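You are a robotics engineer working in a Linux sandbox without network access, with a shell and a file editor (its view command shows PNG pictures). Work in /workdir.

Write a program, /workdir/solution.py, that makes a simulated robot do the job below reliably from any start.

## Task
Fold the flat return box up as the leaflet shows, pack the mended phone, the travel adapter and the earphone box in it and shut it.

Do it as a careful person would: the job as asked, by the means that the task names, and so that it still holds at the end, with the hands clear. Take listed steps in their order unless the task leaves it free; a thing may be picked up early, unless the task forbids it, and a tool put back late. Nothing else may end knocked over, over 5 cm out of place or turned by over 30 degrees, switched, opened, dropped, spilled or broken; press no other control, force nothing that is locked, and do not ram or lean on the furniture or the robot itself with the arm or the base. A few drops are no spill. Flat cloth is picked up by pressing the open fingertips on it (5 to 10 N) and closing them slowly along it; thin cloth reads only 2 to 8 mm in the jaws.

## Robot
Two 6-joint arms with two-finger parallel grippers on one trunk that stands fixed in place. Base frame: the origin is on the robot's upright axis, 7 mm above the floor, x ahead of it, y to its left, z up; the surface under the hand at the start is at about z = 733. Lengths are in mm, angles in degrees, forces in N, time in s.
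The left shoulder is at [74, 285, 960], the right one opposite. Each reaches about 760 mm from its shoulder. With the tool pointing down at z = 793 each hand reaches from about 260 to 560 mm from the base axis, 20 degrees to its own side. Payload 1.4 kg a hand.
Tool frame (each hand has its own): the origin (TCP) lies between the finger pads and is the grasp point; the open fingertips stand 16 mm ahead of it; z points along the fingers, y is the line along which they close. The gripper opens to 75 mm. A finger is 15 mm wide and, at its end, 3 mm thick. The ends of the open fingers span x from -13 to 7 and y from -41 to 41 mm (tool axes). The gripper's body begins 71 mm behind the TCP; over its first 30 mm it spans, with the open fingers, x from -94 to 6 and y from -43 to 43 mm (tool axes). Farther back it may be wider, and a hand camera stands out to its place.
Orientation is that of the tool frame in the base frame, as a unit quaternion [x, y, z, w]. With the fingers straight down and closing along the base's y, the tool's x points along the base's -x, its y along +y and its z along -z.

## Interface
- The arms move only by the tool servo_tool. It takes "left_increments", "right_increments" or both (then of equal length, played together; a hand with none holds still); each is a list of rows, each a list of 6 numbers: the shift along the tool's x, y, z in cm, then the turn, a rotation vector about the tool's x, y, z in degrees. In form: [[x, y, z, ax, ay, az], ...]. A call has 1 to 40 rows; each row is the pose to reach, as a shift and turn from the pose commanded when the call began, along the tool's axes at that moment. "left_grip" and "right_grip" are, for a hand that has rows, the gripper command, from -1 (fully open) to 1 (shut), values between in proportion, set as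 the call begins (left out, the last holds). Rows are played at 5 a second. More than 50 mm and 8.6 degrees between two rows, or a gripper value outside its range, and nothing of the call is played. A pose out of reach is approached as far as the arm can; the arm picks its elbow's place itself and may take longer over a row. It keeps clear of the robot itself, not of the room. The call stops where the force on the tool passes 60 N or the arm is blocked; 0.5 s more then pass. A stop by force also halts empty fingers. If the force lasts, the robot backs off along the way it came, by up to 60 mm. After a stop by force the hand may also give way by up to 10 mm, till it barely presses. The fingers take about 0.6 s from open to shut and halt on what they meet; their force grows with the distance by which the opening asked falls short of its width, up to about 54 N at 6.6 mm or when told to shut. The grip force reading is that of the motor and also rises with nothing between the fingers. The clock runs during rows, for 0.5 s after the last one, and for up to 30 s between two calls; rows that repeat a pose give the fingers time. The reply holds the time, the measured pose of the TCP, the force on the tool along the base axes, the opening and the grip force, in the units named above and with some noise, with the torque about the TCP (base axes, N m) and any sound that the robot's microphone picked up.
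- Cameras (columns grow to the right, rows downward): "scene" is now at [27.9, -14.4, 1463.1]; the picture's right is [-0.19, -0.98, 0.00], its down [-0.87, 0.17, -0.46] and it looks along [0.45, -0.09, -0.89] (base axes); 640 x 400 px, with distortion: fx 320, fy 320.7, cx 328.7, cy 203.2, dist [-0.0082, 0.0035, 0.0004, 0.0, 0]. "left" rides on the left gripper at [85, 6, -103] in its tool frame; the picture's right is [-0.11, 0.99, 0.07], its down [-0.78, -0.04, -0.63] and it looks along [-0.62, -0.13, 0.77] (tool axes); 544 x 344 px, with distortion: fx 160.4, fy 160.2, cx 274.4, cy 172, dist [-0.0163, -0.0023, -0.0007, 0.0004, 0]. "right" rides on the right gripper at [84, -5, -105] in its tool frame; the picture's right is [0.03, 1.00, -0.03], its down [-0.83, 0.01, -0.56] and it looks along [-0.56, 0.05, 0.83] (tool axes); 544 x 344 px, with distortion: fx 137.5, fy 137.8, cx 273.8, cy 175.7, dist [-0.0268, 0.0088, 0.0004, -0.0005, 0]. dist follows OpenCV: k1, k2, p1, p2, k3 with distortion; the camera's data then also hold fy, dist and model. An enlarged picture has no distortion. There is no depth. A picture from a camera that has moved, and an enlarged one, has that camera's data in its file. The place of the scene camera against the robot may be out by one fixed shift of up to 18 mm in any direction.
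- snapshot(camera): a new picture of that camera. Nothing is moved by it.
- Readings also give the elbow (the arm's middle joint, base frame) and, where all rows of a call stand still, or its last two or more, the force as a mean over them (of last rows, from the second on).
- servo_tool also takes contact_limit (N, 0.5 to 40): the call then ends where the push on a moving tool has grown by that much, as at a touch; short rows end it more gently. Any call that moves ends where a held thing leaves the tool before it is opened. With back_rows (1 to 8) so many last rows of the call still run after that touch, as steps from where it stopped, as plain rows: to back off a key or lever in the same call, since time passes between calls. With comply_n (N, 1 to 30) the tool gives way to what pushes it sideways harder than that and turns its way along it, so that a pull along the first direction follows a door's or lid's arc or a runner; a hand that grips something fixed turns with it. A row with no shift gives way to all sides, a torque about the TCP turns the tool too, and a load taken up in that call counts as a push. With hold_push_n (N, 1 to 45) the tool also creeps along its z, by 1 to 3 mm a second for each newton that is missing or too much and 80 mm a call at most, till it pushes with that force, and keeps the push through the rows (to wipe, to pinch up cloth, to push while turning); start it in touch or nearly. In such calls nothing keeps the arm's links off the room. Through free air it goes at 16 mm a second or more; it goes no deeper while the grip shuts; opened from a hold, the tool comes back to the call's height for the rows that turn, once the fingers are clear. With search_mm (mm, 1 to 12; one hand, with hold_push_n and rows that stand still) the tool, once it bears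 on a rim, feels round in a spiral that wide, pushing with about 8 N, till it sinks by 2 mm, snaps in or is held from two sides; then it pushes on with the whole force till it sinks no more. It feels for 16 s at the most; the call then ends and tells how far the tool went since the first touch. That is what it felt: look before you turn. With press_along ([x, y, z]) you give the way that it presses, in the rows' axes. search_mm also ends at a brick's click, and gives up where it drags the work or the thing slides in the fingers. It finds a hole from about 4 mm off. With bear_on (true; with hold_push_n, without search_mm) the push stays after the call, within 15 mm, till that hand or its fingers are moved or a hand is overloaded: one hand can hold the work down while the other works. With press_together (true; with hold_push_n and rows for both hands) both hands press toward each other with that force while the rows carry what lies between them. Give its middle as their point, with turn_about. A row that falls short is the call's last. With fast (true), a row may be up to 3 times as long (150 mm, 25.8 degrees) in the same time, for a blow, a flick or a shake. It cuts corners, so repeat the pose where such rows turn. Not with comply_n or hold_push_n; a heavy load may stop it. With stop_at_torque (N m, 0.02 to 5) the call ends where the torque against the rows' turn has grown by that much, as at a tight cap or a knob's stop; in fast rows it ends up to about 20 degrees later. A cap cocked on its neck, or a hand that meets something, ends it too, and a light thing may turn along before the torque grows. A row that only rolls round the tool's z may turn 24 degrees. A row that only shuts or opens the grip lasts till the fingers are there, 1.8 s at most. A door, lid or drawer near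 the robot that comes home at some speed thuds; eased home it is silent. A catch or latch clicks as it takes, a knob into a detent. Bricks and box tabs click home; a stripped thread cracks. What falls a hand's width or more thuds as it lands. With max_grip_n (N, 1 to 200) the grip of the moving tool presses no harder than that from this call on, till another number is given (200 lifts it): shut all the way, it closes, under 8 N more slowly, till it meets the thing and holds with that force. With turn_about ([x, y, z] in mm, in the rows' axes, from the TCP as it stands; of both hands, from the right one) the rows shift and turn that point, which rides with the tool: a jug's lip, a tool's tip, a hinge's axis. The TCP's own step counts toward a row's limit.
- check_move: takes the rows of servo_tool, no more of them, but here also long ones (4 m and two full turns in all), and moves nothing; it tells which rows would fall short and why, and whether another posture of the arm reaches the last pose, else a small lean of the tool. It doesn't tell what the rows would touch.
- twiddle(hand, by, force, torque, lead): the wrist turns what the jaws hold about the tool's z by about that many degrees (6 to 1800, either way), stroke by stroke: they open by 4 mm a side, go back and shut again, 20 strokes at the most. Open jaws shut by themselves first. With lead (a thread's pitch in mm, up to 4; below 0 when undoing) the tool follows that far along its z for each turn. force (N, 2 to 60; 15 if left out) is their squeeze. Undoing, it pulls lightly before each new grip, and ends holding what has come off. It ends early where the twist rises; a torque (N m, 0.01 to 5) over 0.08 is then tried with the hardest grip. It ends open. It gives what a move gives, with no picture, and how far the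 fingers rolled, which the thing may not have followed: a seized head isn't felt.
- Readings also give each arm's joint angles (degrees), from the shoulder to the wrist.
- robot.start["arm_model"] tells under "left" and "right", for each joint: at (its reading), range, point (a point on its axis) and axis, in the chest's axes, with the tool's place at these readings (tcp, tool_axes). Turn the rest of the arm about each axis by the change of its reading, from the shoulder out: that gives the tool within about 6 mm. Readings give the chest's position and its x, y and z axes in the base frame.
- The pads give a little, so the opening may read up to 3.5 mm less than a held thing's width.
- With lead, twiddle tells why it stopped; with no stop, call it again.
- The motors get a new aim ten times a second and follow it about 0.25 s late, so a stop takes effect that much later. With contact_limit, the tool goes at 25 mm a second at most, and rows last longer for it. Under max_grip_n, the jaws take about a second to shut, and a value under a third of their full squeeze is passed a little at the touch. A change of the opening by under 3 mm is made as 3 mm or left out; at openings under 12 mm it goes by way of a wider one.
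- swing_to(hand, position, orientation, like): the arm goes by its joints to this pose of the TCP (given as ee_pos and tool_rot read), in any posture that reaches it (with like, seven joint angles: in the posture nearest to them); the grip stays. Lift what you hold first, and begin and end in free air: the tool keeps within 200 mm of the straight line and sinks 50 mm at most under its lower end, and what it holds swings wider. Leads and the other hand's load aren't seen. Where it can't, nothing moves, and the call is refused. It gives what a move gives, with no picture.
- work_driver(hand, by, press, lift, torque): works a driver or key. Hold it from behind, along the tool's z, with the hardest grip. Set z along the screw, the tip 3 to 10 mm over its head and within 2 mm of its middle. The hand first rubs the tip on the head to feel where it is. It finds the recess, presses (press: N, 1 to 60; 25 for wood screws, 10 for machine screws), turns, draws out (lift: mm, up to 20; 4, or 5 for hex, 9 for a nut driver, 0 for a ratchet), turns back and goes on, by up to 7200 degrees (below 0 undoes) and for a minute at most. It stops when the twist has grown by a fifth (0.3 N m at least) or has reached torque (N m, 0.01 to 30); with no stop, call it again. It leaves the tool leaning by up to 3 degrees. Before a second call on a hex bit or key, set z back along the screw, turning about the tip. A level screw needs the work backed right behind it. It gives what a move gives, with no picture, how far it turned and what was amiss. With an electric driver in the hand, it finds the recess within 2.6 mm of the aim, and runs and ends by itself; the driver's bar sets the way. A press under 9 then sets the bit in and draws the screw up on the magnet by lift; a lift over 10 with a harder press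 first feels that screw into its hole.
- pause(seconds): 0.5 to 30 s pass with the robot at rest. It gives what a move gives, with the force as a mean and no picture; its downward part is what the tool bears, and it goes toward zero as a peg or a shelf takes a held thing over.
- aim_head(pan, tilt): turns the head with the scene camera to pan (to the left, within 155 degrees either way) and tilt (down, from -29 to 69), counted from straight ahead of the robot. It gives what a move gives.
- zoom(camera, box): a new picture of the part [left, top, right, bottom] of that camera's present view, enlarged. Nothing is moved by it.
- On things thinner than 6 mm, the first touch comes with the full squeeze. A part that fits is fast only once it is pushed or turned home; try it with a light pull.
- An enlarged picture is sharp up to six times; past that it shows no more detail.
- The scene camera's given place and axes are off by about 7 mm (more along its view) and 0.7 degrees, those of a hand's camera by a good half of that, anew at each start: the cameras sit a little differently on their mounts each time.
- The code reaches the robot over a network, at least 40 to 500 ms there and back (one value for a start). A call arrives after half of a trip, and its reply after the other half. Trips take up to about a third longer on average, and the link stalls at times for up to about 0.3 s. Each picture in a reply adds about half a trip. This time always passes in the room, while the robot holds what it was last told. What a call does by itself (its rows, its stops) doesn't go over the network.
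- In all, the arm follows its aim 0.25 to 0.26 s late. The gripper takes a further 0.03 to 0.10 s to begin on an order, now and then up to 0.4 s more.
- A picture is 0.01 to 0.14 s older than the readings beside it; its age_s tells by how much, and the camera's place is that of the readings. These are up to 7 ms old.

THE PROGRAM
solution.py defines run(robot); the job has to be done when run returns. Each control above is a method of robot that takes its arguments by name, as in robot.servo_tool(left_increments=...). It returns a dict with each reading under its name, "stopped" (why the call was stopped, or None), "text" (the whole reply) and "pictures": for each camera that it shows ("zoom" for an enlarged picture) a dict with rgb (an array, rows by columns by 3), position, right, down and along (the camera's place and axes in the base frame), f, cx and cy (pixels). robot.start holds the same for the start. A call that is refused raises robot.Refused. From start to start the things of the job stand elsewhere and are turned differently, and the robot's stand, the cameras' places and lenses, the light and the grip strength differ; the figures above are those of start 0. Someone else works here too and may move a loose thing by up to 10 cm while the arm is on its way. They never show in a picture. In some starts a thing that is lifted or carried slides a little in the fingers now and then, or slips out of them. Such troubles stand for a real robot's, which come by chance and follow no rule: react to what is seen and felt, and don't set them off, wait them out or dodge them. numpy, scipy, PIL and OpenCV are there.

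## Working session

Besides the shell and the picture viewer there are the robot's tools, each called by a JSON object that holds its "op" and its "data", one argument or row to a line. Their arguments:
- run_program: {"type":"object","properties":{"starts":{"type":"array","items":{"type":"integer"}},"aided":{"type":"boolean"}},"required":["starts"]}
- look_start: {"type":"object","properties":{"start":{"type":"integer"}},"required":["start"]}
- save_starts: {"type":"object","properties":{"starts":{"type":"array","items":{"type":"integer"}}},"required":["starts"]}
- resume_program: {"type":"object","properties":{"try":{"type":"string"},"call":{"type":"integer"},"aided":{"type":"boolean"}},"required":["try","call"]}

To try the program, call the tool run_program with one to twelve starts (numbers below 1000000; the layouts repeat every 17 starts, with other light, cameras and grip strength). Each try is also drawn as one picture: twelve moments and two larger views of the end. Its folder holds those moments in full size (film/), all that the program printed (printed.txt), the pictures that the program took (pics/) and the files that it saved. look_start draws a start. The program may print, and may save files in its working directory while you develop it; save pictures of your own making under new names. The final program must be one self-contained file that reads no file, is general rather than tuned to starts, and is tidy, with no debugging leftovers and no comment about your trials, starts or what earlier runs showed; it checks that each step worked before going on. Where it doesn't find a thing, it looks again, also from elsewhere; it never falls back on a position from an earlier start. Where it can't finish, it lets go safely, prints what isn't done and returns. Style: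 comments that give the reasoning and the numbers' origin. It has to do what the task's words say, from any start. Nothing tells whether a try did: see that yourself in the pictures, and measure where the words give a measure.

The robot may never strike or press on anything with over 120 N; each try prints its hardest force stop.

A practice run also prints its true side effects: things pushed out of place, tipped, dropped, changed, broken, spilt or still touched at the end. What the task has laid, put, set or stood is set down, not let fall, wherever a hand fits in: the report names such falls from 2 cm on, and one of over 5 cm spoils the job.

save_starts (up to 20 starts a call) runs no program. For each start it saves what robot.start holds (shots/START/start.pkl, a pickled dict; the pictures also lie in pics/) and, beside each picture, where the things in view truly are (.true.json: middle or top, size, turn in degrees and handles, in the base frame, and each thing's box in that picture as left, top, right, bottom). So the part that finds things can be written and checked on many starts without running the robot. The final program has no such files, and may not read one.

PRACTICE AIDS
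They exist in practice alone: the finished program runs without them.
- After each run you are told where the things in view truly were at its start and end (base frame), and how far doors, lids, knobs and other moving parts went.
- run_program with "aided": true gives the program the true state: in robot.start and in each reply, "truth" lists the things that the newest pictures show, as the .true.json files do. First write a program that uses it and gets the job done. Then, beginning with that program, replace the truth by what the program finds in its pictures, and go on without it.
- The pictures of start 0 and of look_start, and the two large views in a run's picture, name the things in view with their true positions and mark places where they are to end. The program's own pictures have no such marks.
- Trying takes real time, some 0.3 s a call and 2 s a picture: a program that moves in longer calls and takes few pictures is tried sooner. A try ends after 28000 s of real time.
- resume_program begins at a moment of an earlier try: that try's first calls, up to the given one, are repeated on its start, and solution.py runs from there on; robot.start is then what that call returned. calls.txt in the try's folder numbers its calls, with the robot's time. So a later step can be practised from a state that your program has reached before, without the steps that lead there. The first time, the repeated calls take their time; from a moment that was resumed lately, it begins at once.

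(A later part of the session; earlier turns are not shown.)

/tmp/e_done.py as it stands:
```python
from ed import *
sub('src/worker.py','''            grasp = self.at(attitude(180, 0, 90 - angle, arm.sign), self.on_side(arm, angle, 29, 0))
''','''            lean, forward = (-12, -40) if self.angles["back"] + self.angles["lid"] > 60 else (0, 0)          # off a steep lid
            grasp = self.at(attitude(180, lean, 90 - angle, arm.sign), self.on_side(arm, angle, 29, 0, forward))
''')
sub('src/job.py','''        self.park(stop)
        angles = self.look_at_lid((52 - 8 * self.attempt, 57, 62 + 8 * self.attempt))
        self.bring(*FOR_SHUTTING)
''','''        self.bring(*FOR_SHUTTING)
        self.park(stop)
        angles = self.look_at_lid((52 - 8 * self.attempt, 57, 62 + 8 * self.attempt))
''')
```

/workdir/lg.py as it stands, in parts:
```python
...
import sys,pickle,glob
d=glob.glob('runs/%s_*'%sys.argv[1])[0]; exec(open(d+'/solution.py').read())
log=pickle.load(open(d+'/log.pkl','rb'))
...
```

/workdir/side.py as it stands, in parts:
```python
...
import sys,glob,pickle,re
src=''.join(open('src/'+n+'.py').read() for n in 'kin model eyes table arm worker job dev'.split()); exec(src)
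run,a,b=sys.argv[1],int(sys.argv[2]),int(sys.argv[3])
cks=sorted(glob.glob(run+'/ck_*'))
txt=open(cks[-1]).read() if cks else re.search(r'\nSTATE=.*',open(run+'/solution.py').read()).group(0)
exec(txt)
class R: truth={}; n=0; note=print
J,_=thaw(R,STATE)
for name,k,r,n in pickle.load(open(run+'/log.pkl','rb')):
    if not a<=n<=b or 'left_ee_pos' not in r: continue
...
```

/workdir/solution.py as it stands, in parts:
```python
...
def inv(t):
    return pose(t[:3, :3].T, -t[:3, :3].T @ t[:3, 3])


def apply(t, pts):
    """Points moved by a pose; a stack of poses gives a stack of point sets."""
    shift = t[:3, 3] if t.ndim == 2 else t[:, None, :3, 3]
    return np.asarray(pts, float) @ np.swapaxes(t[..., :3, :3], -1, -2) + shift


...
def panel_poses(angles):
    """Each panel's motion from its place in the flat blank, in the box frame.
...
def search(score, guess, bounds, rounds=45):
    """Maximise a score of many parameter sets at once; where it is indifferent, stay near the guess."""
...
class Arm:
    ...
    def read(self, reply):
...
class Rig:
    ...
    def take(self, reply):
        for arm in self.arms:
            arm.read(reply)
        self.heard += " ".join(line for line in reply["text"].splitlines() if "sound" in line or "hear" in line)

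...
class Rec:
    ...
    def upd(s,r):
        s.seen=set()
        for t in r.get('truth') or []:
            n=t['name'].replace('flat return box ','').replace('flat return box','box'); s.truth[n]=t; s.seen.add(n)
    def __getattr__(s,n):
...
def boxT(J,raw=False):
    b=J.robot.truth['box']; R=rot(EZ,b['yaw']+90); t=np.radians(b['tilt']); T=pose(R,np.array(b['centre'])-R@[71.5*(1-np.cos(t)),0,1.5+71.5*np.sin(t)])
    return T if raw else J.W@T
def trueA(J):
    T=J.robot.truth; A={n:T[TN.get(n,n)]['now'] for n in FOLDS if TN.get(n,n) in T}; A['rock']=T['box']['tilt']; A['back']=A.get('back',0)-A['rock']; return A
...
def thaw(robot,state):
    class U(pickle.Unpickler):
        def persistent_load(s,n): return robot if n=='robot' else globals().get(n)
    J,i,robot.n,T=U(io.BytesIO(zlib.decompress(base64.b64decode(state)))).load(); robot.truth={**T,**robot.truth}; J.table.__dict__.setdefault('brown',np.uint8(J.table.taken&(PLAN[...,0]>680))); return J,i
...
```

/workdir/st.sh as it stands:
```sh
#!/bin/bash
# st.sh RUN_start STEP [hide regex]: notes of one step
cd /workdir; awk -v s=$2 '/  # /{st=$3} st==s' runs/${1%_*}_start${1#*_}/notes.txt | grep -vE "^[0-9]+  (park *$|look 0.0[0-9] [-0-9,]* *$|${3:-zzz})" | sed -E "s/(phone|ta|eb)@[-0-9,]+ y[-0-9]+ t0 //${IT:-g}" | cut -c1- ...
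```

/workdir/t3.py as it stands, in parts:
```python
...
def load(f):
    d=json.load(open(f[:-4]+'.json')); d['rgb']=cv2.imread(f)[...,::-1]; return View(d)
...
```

```bash
cd /workdir && ./st.sh 094_36 7 | awk '{print} /AGAIN/{n++} n==2{exit}'
```

```text
142  # 7 front_up 437,-20,2
144  park ls=89 
147  pinch r -2,-94,26 F -3,0,2 w2 
148  brought r -7,-95,28 F 1,1,4 w3 rs=86 BOX -7,-2,0 
151  park BOX -7,-2,0 
152  look 0.01 1,1,1 ls 89/89 rs 86/86
155  hold r 9,1,-8 F 2,-4,29 
160  open l -183,58,2 F -5,1,10 w12 BOX 1,-3,-1 
161  bear l -180,59,3 F -12,2,8 w12 BOX 1,-3,-1 
162  lift l -179,59,8 F -11,1,0 w13 top=3 inner=3 BOX 1,-3,-1 
164  bitten l -186,59,7 F 1,-1,0 top=1 inner=1 BOX 1,-3,-1 
167  open l -181,60,2 F -5,2,10 w12 BOX 3,-4,-2 
168  bear l -178,61,2 F -12,1,7 w13 BOX 3,-4,-2 
169  lift l -176,61,8 F -11,0,-1 w13 BOX 3,-4,-2 
170  lift l -122,61,85 F -4,2,1 w14 front=37 top=36 inner=12 BOX 3,-4,-2 
172  let go l -147,65,95 F 2,-1,0 w14 front=13 top=15 inner=0 BOX 3,-4,-2 
174  look 0.02 -1,0,1 front 11/13 top 20/15
178  hold r 23,-38,-6 F 1,-5,29 
181  front up l -91,54,87 F -3,2,0 front=65 top=26 inner=6 
182  roll l -96,55,88 F -1,0,0 w30 front=71 
183  roll l -97,54,92 F 1,-1,0 w64 front=79 
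184  roll l -67,56,88 F -4,0,0 w64 front=63 top=19 inner=2 
185  roll l -68,60,59 F -4,0,1 w64 front=58 
186  roll l -70,66,29 F -2,0,1 w61 
187  roll l -68,65,21 F -3,1,0 w50 front=61 
188  roll l -68,66,14 F -5,1,2 w43 front=65 
189  roll l -74,66,12 F -5,0,6 w34 
190  roll l -83,66,5 F -5,2,22 w34 front=56 top=27 inner=4 
191  squeeze l -76,64,12 F -5,1,2 w34 front=65 top=20 inner=2 
192  squeeze l -76,64,13 F -4,2,3 w34 
193  squeeze l -76,64,13 F -4,2,4 w34 
194  squeeze l -76,64,13 F -4,3,4 w34 
195  squeeze l -77,64,12 F -4,2,3 w34 
196 AT front_up:1150 click_home:1671
201  park front=39 top=16 BOX 15,3,-2 
202 LOOK! 0.01 -1,1,0 front 38/39 top 12/16 inner 29/1
202 AGAIN front_up the front wall does not close
205  hold r 17,-41,-7 F 2,-3,29 
208  front up l -31,56,58 F 2,-1,-1 w72 front=29 ls=86 lfe=102 
209  roll l -11,55,78 F 2,-1,0 w50 ls=83 lfe=88 
210  roll l -17,62,47 F -3,2,0 w47 
211  roll l -34,62,23 F 0,1,1 w43 lfe=69 
212  roll l -40,63,18 F 1,1,4 w31 ls=79 lfe=67 
213  roll l -42,67,3 F 1,0,16 w25 front=25 ls=73 lfe=53 
214  squeeze l -62,58,10 F -3,0,1 front=29 lfe=60 
218  press r -68,-44,26 F 2,4,29 rs=92 BOX -1,-7,1 
219  loose l -59,57,13 F 0,0,1 w16 lfe=57 BOX -2,-7,2 
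221  squeeze l -64,58,10 F -2,1,0 ls=70 lfe=71 BOX -5,-6,3 
222  press r -70,-45,24 F 2,4,31 BOX -5,-6,3 
223  loose l -62,58,11 F -2,0,0 w16 lfe=60 BOX -5,-6,3 
225  squeeze l -62,59,11 F -2,1,1 lfe=71 BOX -7,-6,5 
226 STOP stopped in row 8 (right hand): the force on the tool passed its limit at 112 N (the readings are from after the stop); the commanded pose is 
227 AT front_up:1150 click_home:1677 move:760 play:728
234  park rs=88 BOX -26,-30,7 
235 LOOK! 0.44 8,8,-1 front 26/30 top 44/15 inner 17/1
236 LOOK! 0.14 0,4,0 front 11/30 top 29/15 inner 76/1
237 LOOK! 0.01 0,1,1 front 4/30 top 73/15 inner 35/1 ls 71/70 lfe 72/71 lbe 104/86 rs 89/88 rfe 35/88 rbe 88/88
237 AGAIN front_up a move was cut short: stopped in row 8 (right hand): the force on the tool passed its limit at 112 N (the readings are from after t
```

```bash
cd /workdir && cat > /tmp/q.py <<'E'
import sys,glob,pickle,re
exec(''.join(open('src/'+n+'.py').read() for n in 'kin model eyes table arm worker job dev'.split()))
class R: truth={}; n=0; note=print
for run in sum([sorted(glob.glob('runs/%s_*'%a)) for a in sys.argv[1:]],[]):
    notes=open(run+'/notes.txt').read().splitlines()
    i=[k for k,l in enumerate(notes) if ' front up ' in l]
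    if not i: continue
    first=int(notes[i[0]].split()[0]); ck=sorted(glob.glob(run+'/ck_0[78]*')); exec(open(ck[0]).read() if ck else re.search(r'\nSTATE=.*',open(run+'/solution.py').read()).group(0)); J,_=thaw(R,STATE); out=[]; T={}
    for name,k,r,n in pickle.load(open(run+'/log.pkl','rb')):
        T.update({t['name'].replace('flat return box ','').replace('flat return box','box'):t for t in r.get('truth') or []})
        if first<=n<=first+8:
            J.rig.take(r); R.truth=T; A=trueA(J); a=J.rig.left
            p=apply(inv(boxT(J)@panel_poses(A)['inner'])@a.now,(0,a.width/2,16)); out.append('%2d(%d,%d,%d)'%(-127.4-p[0],A['front'],A['top'],A['inner']))
    print(run[5:].replace('start',''),*out)
E
python3 /tmp/q.py 088 094
```

```text
088_34 31(73,6,5) 36(81,5,4) 43(89,5,4) 42(90,19,13) 41(90,48,13) 40(90,79,10) 40(90,96,10) 37(89,98,18) 34(90,98,42)
088_35 29(65,23,6) 36(74,21,5) 43(81,21,5) 46(90,28,8) 44(90,49,12) 42(90,76,12) 39(90,93,12) 37(90,97,18) 33(90,98,47)
088_36 33(70,14,5) 37(77,13,5) 44(85,13,5) 45(90,21,11) 44(90,47,13) 42(90,78,13) 41(90,93,11) 37(90,98,16) 33(90,98,40)
088_37 32(71,8,5) 35(78,7,5) 40(87,7,4) 39(90,17,12) 38(90,48,13) 38(90,80,11) 38(90,96,10) 38(89,97,13) 28(89,98,26)
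088_39 31(70,10,5) 35(77,9,5) 41(86,9,5) 41(90,17,11) 40(90,45,13) 40(90,77,12) 40(90,90,11) 37(90,97,15) 30(90,98,37)
088_40 29(72,8,5) 33(79,8,4) 40(87,7,4) 40(90,20,12) 38(90,50,13) 37(90,83,11) 38(90,88,16) 38(89,92,17) 28(89,93,27)
094_21 29(71,6,5) 37(80,5,4) 43(89,5,4) 44(90,19,13) 42(90,48,13) 40(90,80,12) 42(90,93,10) 39(90,98,18) 37(90,98,45)
094_27 26(67,15,5) 34(75,14,4) 39(84,14,4) 38(90,22,9) 38(90,49,13) 36(90,79,11) 37(90,94,10) 36(89,97,16) 32(89,98,41)
094_34 30(73,6,5) 35(81,5,4) 40(89,5,4) 40(90,18,13) 39(90,48,13) 37(90,82,10) 37(90,93,12) 36(90,98,19) 32(90,98,42)
094_35 30(70,8,5) 34(79,7,5) 41(88,7,4) 41(90,19,13) 40(90,49,13) 38(90,83,11) 38(90,96,10) 37(90,98,18) 37(90,98,48)
094_36 34(64,26,5) 39(71,25,5) 49(79,24,5) 43(63,19,2)  4(57,18,1) -28(56,18,1) -33(61,19,2) -40(64,18,1) -42(64,20,1)
094_39 32(70,12,5) 37(77,11,5) 42(84,11,5) 42(90,18,10) 42(90,44,13) 41(90,75,12) 42(90,85,11) 38(90,97,16) 30(90,98,37)
```

```bash
cd /workdir && ls && wc -l src/*.py && cat b.sh mk.sh st.sh su.sh
```

```text
__pycache__
an1.py
b.sh
cal1.py
cal2.py
cal3.py
cal4.py
cal5.py
dry.py
ed.py
exp
geo.py
lay.py
lg.py
lk.py
lk2.py
mk.sh
mont.py
off.py
old
ortho.py
pic.py
pics
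reach.py
runs
scan.py
sh.sh
shots
side.py
solution.py
src
st.sh
start0
stops.py
su.sh
t.py
t1.py
t2.py
t3.py
t4.py
t5.py
t6.py
tr.py
   285 src/arm.py
    77 src/dev.py
   274 src/eyes.py
   678 src/job.py
   129 src/kin.py
    89 src/model.py
    42 src/table.py
   269 src/worker.py
  1843 total
#!/bin/bash
# b.sh settings [ck] : apply /tmp/e.py if present, then build; a failure leaves an empty program
cd /workdir; ( if [ -f /tmp/e.py ]; then PYTHONPATH=. python3 /tmp/e.py && mv /tmp/e.py /tmp/e_done.py; fi ) && ./mk.sh "$@" && echo built || echo "def run(robot): raise SystemError" > solution.py
#!/bin/bash
# mk.sh "python settings" [checkpoint]
cd /workdir
(cd src; cat kin.py model.py eyes.py table.py arm.py worker.py job.py dev.py; cd ..; echo "$1"; [ -n "$2" ] && cat $2) > /workdir/solution.py
python3 -m py_compile /workdir/solution.py
#!/bin/bash
# st.sh RUN_start STEP [hide regex]: notes of one step
cd /workdir; awk -v s=$2 '/  # /{st=$3} st==s' runs/${1%_*}_start${1#*_}/notes.txt | grep -vE "^[0-9]+  (park *$|look 0.0[0-9] [-0-9,]* *$|${3:-zzz})" | sed -E "s/(phone|ta|eb)@[-0-9,]+ y[-0-9]+ t0 //${IT:-g}" | cut -c1-150
#!/bin/bash
# su.sh [run number] : trouble lines only
cd /workdir; n=${1:-$(ls runs|tail -1|cut -c1-3)}
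for d in runs/${n}_*; do echo "== ${d#runs/}"; awk '/  # /{st=$3} /AGAIN|STOP|GAVE|DONE|EXC|ANCHOR/{print "["st"] "$0}' $d/notes.txt | cut -c1-150; done
```

```bash
cd /workdir && cat src/job.py | head -c 29000
```

```text
# ---------------------------------------------------------------- the job
# How far ahead the box stands (mm), and which of its points must be over the table. The hands work between the
# shoulder plate (x = 230) and the end of their reach (630), so the box comes nearer for the work on its lid.
FOR_SIDES, FOR_FRONT, FOR_WINGS, FOR_FLAP, FOR_SHUTTING = (430, -55), (430, -205), (325, -5), (325, -45), (420, -100)
# Where the other hand pins the card meanwhile (x, y, heading, leans), clear of the working hand and the raised panels.
PIN_FOR_SIDES, PIN_FOR_FRONT, PIN_FOR_ROLL = (-22, 32, 180, -7, 20), (18, -5, 125, 5, 28), (25, 39, 125, 4, 22)
PIN_FOR_WINGS, PIN_FOR_FLAP = (180, 30, 125, -10, 28), (-10, 20, 95, 0, 30)
GRASP_HEIGHT = 8.0   # mm: the fingertips stay above the cables that lie beside the phone
RAISED = 15.0        # mm: a fingertip gets under an edge that stands so high


class Job(Worker):
    """The steps. Each returns whether a look confirmed it, and may be called again."""

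    attempt = 0

    def square_up(self):
        """Lay the blank square to the robot, and calibrate the arms there."""
        self.find_blank()
        to = self.table.station(*FOR_SIDES, 0 if self.facing > 0 else 180)
        if not self.is_at(to, 15, 15, 7):
            self.calibrate(SURVEY_POSES[:3])
            for down in (0, 0, 4, 0):
                if not self.is_at(to, 12, 12, 5):
                    self.shove(to, down)
            self.find_blank()
        self.calibrate(SURVEY_POSES)
        return self.is_at(to, 25, 25, 10)

    def side_up(self, arm):
        name = self.side_of(arm)
        rest, ears = self.angles[name], [name.replace("side", end + " ear") for end in ("front", "back")]
        self.working = {name: (0, 110), **dict.fromkeys(ears, (-60, 10))}
        self.hold(self.rig.other(arm), *PIN_FOR_SIDES)
        if self.rise(name) < RAISED:
            self.pry(arm, (-15, arm.sign * 140.6), (0, -arm.sign), arm.name + " side", 16, 5, (180, 0, 0))
        self.travel({arm: self.at(attitude(180, 0, 35, arm.sign), (0, arm.sign * 155, 5))}, height=60, grip=0)
        # Angle, part of the width, N toward the crease, N round it. The first two slide along the table. Past 140 degrees
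        # the ears have to give way, which takes 15 N. A crease keeps 0.55 of a bend that lasts 2.5 s.
        steps = np.array([(2, 1.15, 0, -3), (3, 0.88, 3, -3), (25, 0.8, 2.5, 3.5), (45, 0.75, 1, 5), (70, 0.68, 0, 5),
                          (95, 0.65, 0, 5), (115, 0.68, 0.5, 6), (135, 0.72, 1, 7), (155, 0.72, 1.5, 22)])
        if rest > 20:
            steps[:, 2:] *= np.clip((steps[:, :1] - rest) / 40, 0, 1)
        self.fold_up(arm, steps, 2.5 if rest < 70 else 0.5)
        return self.check(arm, {name: 90, **dict.fromkeys(ears, -35)})[name] > 83 - self.attempt

    def ear_in(self, arm, end):
        side, name = arm.name + " side", f"{arm.name} {end} ear"
        self.working = {side: (55, 105), name: (-50, 105)}
        self.bring(*FOR_SIDES)
        self.hold(self.rig.other(arm), *PIN_FOR_SIDES)
        through = self.fold_ear(arm, end)
        if end == "back":
            self.right_side(arm)
        seen = self.check(arm, {name: 82 if through else 20})
        return through and seen[name] > 70 - 3 * self.attempt

    def front_up(self):
        arm, holder = self.rig.arms
        walls = {name: (50, self.angles[name], 95) for name in FOLDS if "side" in name}
        self.working = {"front": (0, 95), "top": (0, 95), "inner": (0, 100)}
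        if "click" not in self.rig.heard:
            self.bring(*FOR_FRONT)
            if self.rise("inner") < RAISED:
                self.hold(holder, *PIN_FOR_FRONT)
                self.pry(arm, (-176, 54), (1, 0), "front", 11, 3, (86, 0, 20), bites=2)
                self.look(arm, {"front": (0, 15, 50), "top": (0, 15, 50)})
                if self.rise("inner") < RAISED:
                    return False
            self.hold(holder, *PIN_FOR_ROLL)
            try:
                self.roll_front(arm)
                self.click_home(arm, holder)
            finally:          # unlatched, the wall springs open and would wedge itself in the jaws
                self.rig.move({arm: arm.stay()}, push={arm: NO_PUSH}, grip={arm: 70}, dwell=4, max_grip_n=200)
            self.let_up(arm, (0, 0, 115 - self.tip(arm)[2]))
            self.say("off", arm)  # DEV
        self.park(arm, holder)
        self.look(None, {**walls, "front": (40, 90, 95), "top": (50, 90, 95), "inner": (40, 90, 100)})
        if self.angles["front"] < 62:          # it springs back to 52 degrees
            self.rig.heard = ""
            return False
        self.angles.update({"front": 90, "top": 90, "inner": 90, "left front ear": 90, "right front ear": 90})
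        # Tabs that only stand on the floor look the same as those in their slots, but they haven't clicked.
        return "click" in self.rig.heard

    def back_up(self):
        arm, holder = self.rig.arms
        self.working = {"rock": (0, 70)}
        if self.angles["rock"] < 10:
            self.bring(*FOR_WINGS)
        self.hold(holder, *PIN_FOR_WINGS)
        self.fold_back(arm)
        return self.check(arm, {"rock": 44})["rock"] > 33

    def wing_in(self, arm):
        name, rock = arm.name + " wing", self.angles["rock"]
        self.working = {name: (0, 105), "rock": (rock - 8, rock + 4)}
        if self.angles[name] < 30:
            self.raise_wing(arm)
            if self.check(arm, {name: 45})[name] < 30:
                return False
        self.hold(self.rig.other(arm), *PIN_FOR_WINGS)
        self.travel({arm: self.at(attitude(180, -12, 35, arm.sign), (198, arm.sign * 138, 18))}, grip=0)
        # Angle, part of the width, N toward the crease, N round it.
        steps = [(22, 1.0, 0, 0), (45, 0.8, 0.5, 2), (70, 0.75, 0, 4.5), (95, 0.7, 0, 5), (125, 0.72, 1, 6), (152, 0.72, 1.5, 6)]
        self.fold_up(arm, steps, 0.8, 198, 87.2, 41, -12)
        return self.check(arm, {name: 88})[name] > 74

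    def flap_in(self):
        arm, holder = self.rig.arms
        self.bring(*FOR_FLAP)
        self.hold(holder, *PIN_FOR_FLAP)
        if self.attempt:
            self.look_at_lid((0, 30, 75))
        self.fold_flap(arm)
        return self.look_at_lid((0, 57, 75))["flap"] > 42

    def look_at_lid(self, flap):
        """The left hand's camera sees the open lid in profile. flap is (least, expected, most)."""
        arm, lid = self.rig.left, self.angles["lid"]
        self.travel({arm: self.at(attitude(90, -14, 25), (150, 170, 130))}, height=max(130, self.tip(arm)[2]), grip=0)
        return self.look(arm, {"rock": (0, 0, 60), "back": (0, 43, 95), "lid": (-15, lid if lid > 12 else 0, 100), "flap": flap})

    def stand_tray(self):
        arm, other = self.rig.arms
        self.release()
        self.park(other)
        self.right_tray(arm)
        self.angles.update(back=self.angles["back"] + self.angles["rock"], rock=0.0)
        self.let_up(arm, (0, 0, 70))
        angles = self.look_at_lid((-1, 0, 1))
        return angles["rock"] < 8 and angles["back"] > 25

    def pry(self, arm, edge, inward, crease, push, lift, turn, bites=1):
        """Raise a flat panel: a fingertip presses against its cut edge and takes it up by friction.

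        The finger's flank overhangs by 15 degrees, so the hand leans back as soon as the edge is off the table. Where it
        can't, a first short bite leaves the edge some millimetres up, so that in the second it cannot roll off the tip.
        """
        rig, holder, push = self.rig, self.rig.other(arm), push + min(self.attempt, 2)
        edge, inward = np.array([*edge, 0.0]), np.array([*inward, 0.0])
        axes = rot(np.cross(inward, EZ), 2.5) @ attitude(*turn, arm.sign)
        corner = TIP + (0, 9.5 * np.sign(axes[:, 1] @ inward), 0)
        pin, brace = holder.push, -HOLD * EZ - self.along(0.6 * push * inward)
        self.travel({arm: self.at(axes, edge - 9 * inward + 25 * EZ)}, height=65, grip=0)
        for bite in range(1, bites + 1):
            rig.move({arm: self.at(axes, edge - 9 * inward - 2 * EZ)}, speed=40, dwell=1)
            rig.move({arm: shifted(arm.stay(), self.along(2 * inward - EZ)), holder: holder.goal},
                     push={arm: self.along(4 * inward - 8 * EZ), holder: brace})
            # The fingertips may stick on the table; opening them brings one to the edge all the same.
            rig.move({arm: arm.goal}, grip={arm: 14}, dwell=4)
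            self.say("open", arm)  # DEV
            rig.move({arm: shifted(arm.stay(), self.along(inward))}, push={arm: self.along(push * inward - 7 * EZ)}, dwell=1)
            self.say("bear", arm)  # DEV
            start, (_, point, axis, _) = self.tip(arm) + axes @ (corner - TIP), PANELS[crease]
            for angles in ((0.5, 2, 3.5 if bites > 1 else 6), range(9, 50, 5))[:1 + (bite == bites)]:
                path, forces = [], []
                for angle in angles:
                    fold = turn_about(axis, (*point, 0), angle)
                    lean = rot(np.cross(inward, EZ), min(2 * angle, 12) * (bites == 1))
                    path.append(self.at(lean @ axes, start + apply(fold, edge) - edge, corner))
                    # The push turns less than the path: it would hold down a short panel that lags behind.
                    fade = np.interp(angle, (6, 20, 55), (1, 1, 0.7) if bite == 1 else (1, 0.6, 0.4))
                    force = fade * push * inward + lift * min(1.0, 0.1 + angle / 22) * EZ
                    forces.append(self.along(rot(axis, angle * (0.5 if bites == 1 else 1)) @ force))
                if FINE:  # DEV
                    for p, f in zip(path[:-1], forces): rig.move({arm: p}, push={arm: f}, speed=40); self.say("fine", arm)  # DEV
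                    path, forces = path[-1:], forces[-1:]  # DEV
                rig.move({arm: path}, push={arm: forces}, speed=40)
                self.say("lift", arm)  # DEV
                if angle > 9 or (self.tip(arm) - start) @ inward > 12:          # done, or slipped off
                    # Back along the arc, since the panel follows the finger.
                    self.let_up(arm, -22 * inward + 12 * EZ)
                    rig.move({holder: holder.goal}, push={holder: pin})
                    self.say("let go", arm)  # DEV
                    return
            rig.move({arm: arm.stay()}, push={arm: NO_PUSH})
            rig.move({arm: shifted(arm.goal, self.along(-4 * inward))}, grip={arm: 0}, dwell=3)
            self.say("bitten", arm)  # DEV

    def fold_ear(self, arm, end):
        s, e = arm.sign, -1 if end == "front" else 1
        side, name = arm.name + " side", f"{arm.name} {end} ear"
        path, forces = [], []
        for angle in (-45, -10, 22, 45, 68, 90) + ((116, 141) if end == "front" else (105, 117)):
            part = np.clip(angle / 90, 0, 1)
            axes = attitude(50, 0, 22 - 12 * part, s) if e < 0 else attitude(180 - 45 * part, -20, 25 - 10 * part, s)
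            panel = panel_poses({side: min(self.angles[side], 92) - 3 * part, name: angle})[name]
            # A low push tips the side in least: the ear's corner would else dip into the seams that it passes over.
            path.append(self.at(axes, apply(panel, (e * 106, s * np.interp(angle, (45, 90), (107, 120)), np.interp(angle, (-45, 30), (-34, -5))))))
            forces.append(self.along(panel[:3, 2] * 2.0 * (angle > 0)))
        self.travel({arm: path[0]}, height=80)
        self.rig.move({arm: path[1:]}, push={arm: forces[1:]}, speed=70, dwell=1)
        self.say("ear", arm)  # DEV
        self.rig.take(self.rig.robot.pause(seconds=5))
        lack = np.linalg.norm(apply(arm.now, TIP) - apply(arm.goal, TIP))
        self.rig.move({arm: path[-3:1:-1]}, push={arm: NO_PUSH}, speed=90)
        self.say("ear free %.0f" % lack, arm)  # DEV
        return lack < 22

    def right_side(self, arm):
        """The ears have pulled the side outward, which lifts their ends above the front wall: push it upright again."""
        path = [self.at(attitude(180, 0, 30, arm.sign), (0, arm.sign * y, 27)) for y in (135, 93, 135)]
        self.travel({arm: path[0]}, height=75)
        self.rig.move({arm: path[1]}, push={arm: self.along((0, -4 * arm.sign, 0))}, speed=50, dwell=10)
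        self.say("upright", arm)  # DEV
        self.rig.move({arm: path[2]}, push={arm: NO_PUSH}, speed=40)

    def roll_front(self, arm):
        """Raise the front wall, and push its top and inner wall over and down until the jaws stand astride it.

        Sticky pads don't slide on the card, so the fingertip stays 40 mm from the last crease all the way. Pushed
        nearer to that crease, the inner wall would jam where its tabs have to ride over the floor.
        """
        rig = self.rig
        # Rows: x and z of the inner fingertip, opening, lean, and for the roll the N inward and downward.
        if self.angles["inner"] < 25:
            self.travel({arm: self.on_front(arm, -190, 6, 0, -5)}, height=self.rise("inner") + 25, grip=0)
            path = [(-172, 4, 0, -10), (-155, 30, 0, -16), (-128, 60, 0, -20), (-100, 82, 0, -20)]
            over = [(-85, 94, 30, -20, 2, 0), (-72, 100, 64, -20, 2, 0), (-50, 95, 64, -18, 4, 2), (-32, 79, 64, -16, 3, 4.5),
                    (-26, 56, 62, -10, 1, 5.5), (-27, 45, 50, -7, 1, 5.5)]
        else:          # folded before and sprung half way back: the outer finger raises it
            self.travel({arm: self.on_front(arm, -44, 45, 72, -14)}, height=110, grip=72)
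            path = [(-30, 52, 72, -16), (-12, 64, 72, -24)]
            over = [(-28, 58, 50, -24, 6, 0), (-28, 45, 47, -14, 5, 3)]
        rig.move({arm: [self.on_front(arm, *p) for p in path]}, push={arm: self.along((3, 0, 0))}, speed=60)
        self.say("front up", arm)  # DEV
        self.angles.update(front=52, top=56, inner=50)          # where it springs back to
        for *place, inward, down in over + [(-32, 34, 43, -5, 2, 6), (-44, 22, 31, -3, 2, 7), (-48, 16, 26, -2, 2, 20)]:
            rig.move({arm: self.on_front(arm, *place)}, push={arm: self.along((inward, 0, -down))}, grip={arm: place[2]}, speed=45)
            self.say("roll", arm)  # DEV

    def fold_flap(self, arm):
        """Draw the lid up with the far finger, take the flap in the jaws and tip it toward the tray while the lid goes down."""
        rig, s = self.rig, arm.sign

        def flap(slope, fold):
            return self.box @ panel_poses({"back": slope, "flap": fold})["flap"]

        def hook(slope, away=0.0):
            end = apply(inv(self.box) @ flap(slope, self.angles["flap"]), (293.5, s * 25, 0))
            return self.at(attitude(90, -8, 25, s), end + away * EX, (0, s * 32, -4))
        slope = self.angles["back"] + 0.75 * self.angles["lid"]
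        self.travel({arm: hook(slope, 14)}, height=self.rise("flap") + 35, grip=64)
        self.say("behind flap", arm)  # DEV
        slopes = np.linspace(slope, 68, 5)
        rig.move({arm: [hook(a, -2) for a in slopes]}, push={arm: [self.along(rot(-EY, a) @ (-3, 0, 1)) for a in slopes]}, speed=50, dwell=1)
        self.say("lid up", arm)  # DEV
        if DRY: self.angles.update(back=75, flap=23)  # DEV
        held = inv(flap(75, 23)) @ self.at(attitude(90, -8, 25, s), apply(inv(self.box) @ flap(75, 23), (263, s * 17, CARD / 2)))
        rig.move({arm: flap(75, 23) @ held}, push={arm: NO_PUSH}, grip={arm: 30}, speed=30, dwell=2)
        rig.move({arm: arm.goal}, grip={arm: 0}, dwell=5, max_grip_n=30)
        self.say("pinch", arm)  # DEV
        # A slight pull keeps the crease between back wall and lid straight.
        bends = [(68, 36), (60, 50), (52, 66), (44, 82), (38, 96), (34, 108)]
        rig.move({arm: [flap(*b) @ held for b in bends]}, push={arm: [self.along(rot(-EY, b[0]) @ (3, 0, -1)) for b in bends]}, speed=60, dwell=10)
        self.say("flap", arm)  # DEV
        if DRY: self.angles.update(back=43, flap=55)  # DEV
        rig.move({arm: [flap(*b) @ held for b in ((40, 85), (44, 60))]}, push={arm: NO_PUSH}, speed=60)
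        rig.move({arm: arm.goal}, grip={arm: 40}, dwell=3, max_grip_n=200)
        self.let_up(arm, (-8, 10, 65))
        self.say("flap free", arm)  # DEV

    def swing_lid(self, arm, start, end):
        """Draw the lid from one slope to another. The back wall's crease is worked already, so it gives way first."""
        path, forces = [], []
        for slope in np.linspace(start, end, 6)[1:]:
            back = min(90, slope - self.angles["lid"] - np.interp(slope, (45, 100), (0, 12)))
            reach, lean = np.interp(slope, (75, 110), (14, 28)), np.interp(slope, (45, 80, 110, 135), (-10, -16, -12, 0))
            path.append(self.astride(arm, back, slope - back, reach, lean))
            forces.append(self.along((-1.6, 0, np.interp(slope, (45, 100), (0, -1.5)))))          # down, or the box tips
        if FINE:  # DEV
            for p, f in zip(path[:-1], forces): self.rig.move({arm: p}, push={arm: f}, speed=50); self.say("fine", arm)  # DEV
            path, forces = path[-1:], forces[-1:]  # DEV
        self.rig.move({arm: path}, push={arm: forces}, speed=50, dwell=1)
        self.say("swing", arm)  # DEV

    def plant(self, arm, x, heading, lean):
        """Stand the shut fingers on the table against a wall of the box, as a stop for it."""
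        axes, y = attitude(heading, lean, 37, arm.sign), arm.sign * 5
        self.travel({arm: self.at(axes, (x + 8 * np.sign(x), y, 12))}, height=75, grip=0)
        self.rig.move({arm: [self.at(axes, (x, y, z)) for z in (9, 1)]}, speed=35, dwell=1)
        self.rig.move({arm: arm.stay()}, push={arm: -12 * EZ}, dwell=1)
        self.say("stop", arm)  # DEV

    def shut(self):
        """The left hand works the lid. The right one is a stop, first before the box and then behind its back wall."""
        rig, (arm, stop) = self.rig, self.rig.arms
        self.working = {"rock": (0, 60), "back": (0, 95), "lid": (-15, 100), "flap": (0, 110)}
        self.bring(*FOR_SHUTTING)
        self.park(stop)
        angles = self.look_at_lid((52 - 8 * self.attempt, 57, 62 + 8 * self.attempt))
        self.plant(stop, -79, 58, -14)
        back, lid = angles["back"], angles["lid"]
        self.travel({arm: shifted(self.astride(arm, back, lid, 14, -10), self.along(14 * EX))}, height=self.rise("flap") + 25, grip=72)
        self.say("astride", arm)  # DEV
        self.swing_lid(arm, back + lid, 112)
        self.let_up(stop, (-12, -40, 8))
        axes = attitude(90, 0, 35, stop.sign)
        rig.move({stop: [self.at(axes, p) for p in ((-95, -150, 40), (20, -170, 75))]})
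        self.swing_lid(arm, 112, 137)
        angles = self.look(stop, {"back": (30, 90, 100), "lid": (0, 46, 80), "flap": (40, 58, 100)})
        if angles["back"] + angles["lid"] < 120:
            raise Failed("the lid has slipped from the finger")
        rig.move({stop: [self.at(axes, p) for p in ((110, -150, 75), (110, -40, 75))]})
        self.plant(stop, 94, 90, 0)
        self.tuck(arm)
        self.press_home(arm)
        self.let_up(stop, (15, -60, 15))
        self.park(stop)
        self.travel({arm: self.at(attitude(110, -10, 35), (-30, 130, 60))})
        angles = self.look(arm, {"back": (30, 88, 95), "lid": (20, 93, 100), "flap": (30, 86, 100)})
        return angles["back"] + angles["lid"] > 172

    def press_home(self, arm):
        """The near finger lets go of the flap and leaves over the front wall, while the far one presses the lid down flush."""
        rig = self.rig
        for lid, lean, width in ((80, -9, 57), (84, 0, 72), (94, 0, 72)):
            rig.move({arm: self.astride(arm, 88, lid, 50, lean, width)}, push={arm: -3 * EZ}, grip={arm: width}, speed=30, dwell=1)
            if DRY: self.angles.update(lid=lid, flap=90)  # DEV
            self.say("home", arm)  # DEV
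        for force in range(4, 16):
            if arm.now[2, 3] - arm.goal[2, 3] < 2:
                break
            rig.move({arm: arm.goal}, push={arm: -force * EZ})
            self.say("press", arm)  # DEV
        rig.take(self.robot.pause(seconds=15))          # the lid's crease loses some of its spring
        self.say("pressed", arm)  # DEV
        self.let_up(arm, (0, 30 * arm.sign, 60))
        self.say("free", arm)  # DEV

    def fold_back(self, arm):
        """Fold the back wall's crease with the lid pinned flat: the stiff tray is the lever."""
        s, rock = arm.sign, self.angles["rock"]

        def place(angle, away=0.0):
            floor = panel_poses({"rock": angle})["floor"]
            return self.at(attitude(90, -8, 35, s), apply(floor, (-75 - away, s * 45, 36)))
        self.travel({arm: place(rock, 14)}, height=self.rise("top") + 23, grip=0)
        self.rig.move({arm: place(rock, -1)}, push={arm: self.along(rot(EY, rock) @ (6, 0, 0))}, speed=35, dwell=1)
        self.say("at front", arm)  # DEV
        angles = np.linspace(rock + 8, 88, 9)
        self.rig.move({arm: [place(a) for a in angles]}, push={arm: [self.along(rot(EY, a) @ (8, 0, 0)) for a in angles]}, speed=55)
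        if DRY: self.angles.update(rock=88); self.rig.move({arm: arm.goal})  # DEV
        self.say("rock", arm)  # DEV
        self.rig.take(self.rig.robot.pause(seconds=10))
        self.rig.move({arm: [place(70), place(55)]}, push={arm: [self.along(rot(EY, a) @ (5, 0, -1)) for a in (70, 55)]}, speed=60)
        if DRY: self.angles.update(rock=44)  # DEV
        self.let_up(arm, (-20, 0, 30))
        self.travel({arm: self.at(attitude(120, 0, 20, s), (40, s * 190, 140))})
        self.say("rocked", arm)  # DEV

    def right_tray(self, arm):
        """Press the tipped tray down on the table, which swings the lid up."""
        s, rock = arm.sign, self.angles["rock"]

        def place(angle, off=0.0):
            return self.at(attitude(100, 5 + angle / 4, 28, s), apply(panel_poses({"rock": angle})["floor"], (22, s * 5, CARD + off)))
        self.travel({arm: place(rock, 85)}, height=100, grip=0)
        self.rig.move({arm: [place(a) for a in np.linspace(rock, 0, 5)] + [place(0, -3)]}, speed=50)
        self.say("righted", arm)  # DEV

    def tuck(self, arm):
        """The far finger holds the lid down while the jaws bend the flap in, so that it passes inside the front wall.

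        That takes 98 degrees. Far more would spoil the flap's spring, which is what keeps the lid shut. The fingertips stay
        50 and 23 mm from the crease, so nothing has to slide; the forces are those that the creases then take.
        """
        rig, extra = self.rig, {arm: NO_PUSH}

        def flap():
            return self.look(arm, {"back": (80, 88, 92), "lid": (40, 72, 95), "flap": (20, 95, 150)})["flap"]
        # The lid goes down first: if the flap's edge met the near pad, it would jam there like a strut.
        for lid, reach, lean, width, inward, down in ((64, 28, 8, 72, -1, 1.5), (68, 46, 8, 72, 0, 1.5), (69, 50, 0, 57, 2.5, 2.5),
                                                      (69, 50, -3, 46, 5.5, 4), (69, 53, -4, 46, 7, 4.5), (69, 56, -5, 46, 8.5, 5)):
            rig.move({arm: self.astride(arm, 88, lid, reach, lean, width)}, push={arm: self.along((inward, 0, -down)) + extra[arm]},
                     grip={arm: width}, speed=35, dwell=1)
            rig.insist([arm], extra)
            if DRY: self.angles.update(lid=lid, flap=110)  # DEV
            self.say("tuck " + I(apply(inv(self.box) @ arm.goal, TIP)), arm)  # DEV
            if DRY and width < 50: break  # DEV
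            if width < 50 and flap() > 102:
                break
        if SPOIL and not self.attempt: raise Failed("test")  # DEV
        # The hand turns with the lid, in small steps, since the near finger must not get caught inside the wall.
        step, push = self.box @ turn_about(-EY, (HALF_X + 2, 0, 51), 2) @ inv(self.box), arm.push
        for _ in range(18):
            if apply(inv(self.box) @ arm.now, (6, -arm.sign * arm.width / 2, 16))[2] < 59:
                if flap() > 85:
                    return
                break
            lags = arm.now[2, 3] - arm.goal[2, 3] > 2.5
            push = push - lags * EZ
            rig.move({arm: arm.goal if lags else step @ arm.goal}, push={arm: push}, speed=35)
            self.say("in", arm)  # DEV
        raise Failed("the flap has not gone in")

    def packed(self, item):
        """Whether the item lies in the tray, clear of the lid's wings and flap; also its pose, if it is in there."""
        inner = np.abs(apply(inv(self.box), PLAN)[..., :2]) < (HALF_X, HALF_Y)
        match, place = self.zoom(self.box[:3, 3], 130).find_item(item, self.box[2, 3] + CARD, inner.all(-1))
        self.spotted("in box", item, match, place)  # DEV
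        if match < 1.15:
            return False, None
        x, y, _ = apply(inv(self.box) @ place, [(a, b * item.size[1] / 2, 0) for a in (-item.size[0] / 2, item.size[0] / 2 + item.pins) for b in (-1, 1)]).T
        return -55 < x.min() and x.max() < 74 and np.abs(y).max() < 85, place

    def find(self, item):
        """Search the table for an item: in three enlarged pictures, and then from above with each hand."""
        z, where = self.box[2, 3], (self.table.top > 0) & (np.linalg.norm(PLAN[..., :2] - self.box[:2, 3], axis=-1) > 90)
        enough = item.match - 0.05 * self.attempt
        sights = [self.zoom((500, y, z), 290) for y in (260, 0, -260)]
        match, place = max((s.find_item(item, z, where) for s in sights), key=lambda m: m[0])
        self.spotted("scene", item, match, place)  # DEV
        for arm in self.rig.arms:
            if match < enough:
                self.travel({arm: tip_at(attitude(180, -10, 0, arm.sign), (450, arm.sign * 230, z + 150))})
                match, place = self.hand_sight(arm).find_item(item, z, where)
                self.park(arm)
        if match < enough:
            raise Failed(f"the {item.name} is not to be seen")
        return place

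    def choose_grasp(self, item, place):
        """The arm, the pose of its fingers across the item's width, and how far the hand leans toward its camera.

        About 15 degrees of that lean will keep the fingers' backs off the tray's side; more, or a roll, extends the reach.
        """
        def has_room(grasp):
            parts = apply(grasp, [(90, 0, -122), (-95, 40, -60), (-95, -40, -60), (0, 45, -60), (0, -45, -60)])
            x, y, z = apply(inv(self.box), parts).T
            on_box = (np.abs(y) < 105) & (np.abs(x - 75) < 165) & (z < np.interp(x, (70, 190), (65, 180)))
            return not on_box.any() and self.table.between_ends(parts)

        arms = sorted(self.rig.arms, key=lambda arm: -arm.sign * place[1, 3])
        leans = sorted(product(range(-20, 40, 7), range(-30, 31, 6)), key=lambda a: abs(a[0] - 16) + 2 * abs(a[1]))
        for arm, (pitch, roll) in product(arms, leans):
            for turned in sorted((place, place @ flat_pose(0, 0, 0, 180)), key=lambda t: t[0, 0] - arm.sign * t[1, 0]):
                grasp = turned @ tip_at(rot(EX, roll) @ attitude(0, pitch), (-4, 0, GRASP_HEIGHT))
                q = arm.solve(grasp)
                if q is not None and q[2] > 42 and all(self.can_reach(arm, shifted(grasp, h * EZ)) for h in (0, 70)) and has_room(grasp):
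                    return arm, grasp, pitch
        raise Failed(f"the {item.name} is out of reach")

    def pick(self, item, place):
        """Hover, look whether the item is still there, and take it."""
        arm, grasp, pitch = self.choose_grasp(item, place)
        self.travel({arm: shifted(grasp, 70 * EZ)}, height=0, grip=item.size[1] + 18)
        match, seen = self.hand_sight(arm).find_item(item, place[2, 3], np.linalg.norm(PLAN[..., :2] - place[:2, 3], axis=-1) < 30)
        self.spotted("hand", item, match, seen)  # DEV
        # The item's body may hide its pins from this camera.
        seen = min((seen, seen @ flat_pose(0, 0, 0, 180)), key=lambda way: gap(place, way)[1])
        if match < 1.1 or max(gap(place, seen)) > 18:
            raise Failed(f"the {item.name} is no longer where it was seen")
        grasp = seen @ inv(place) @ grasp
        self.rig.move({arm: shifted(grasp, 22 * EZ)}, speed=60, dwell=1)
        self.rig.settle(arm, 2.5)
        self.rig.move({arm: grasp}, speed=35, dwell=1)
        self.rig.settle(arm)
        self.say("at item", arm)  # DEV
        self.rig.move({arm: arm.goal}, grip={arm: 0}, dwell=6, max_grip_n=item.squeeze)
        self.say("grip", arm)  # DEV
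        return arm, pitch, seen

    def pack(self, item, slot):
        self.bring(*FOR_SHUTTING)
        self.release()
        self.park(*self.rig.arms)
        self.look()
        done, place = self.packed(item) if self.attempt else (False, None)
        if done:
            return True
        arm, pitch, place = self.pick(item, self.find(item) if place is None else place)
        # How far from the item's middle, pins included, the fingers have taken it, counted toward the camera.
        grasp = inv(place) @ arm.now
        along = (apply(grasp, TIP)[0] - item.pins / 2) * np.sign(grasp[0, 0])
        self.rig.carrying = T
```

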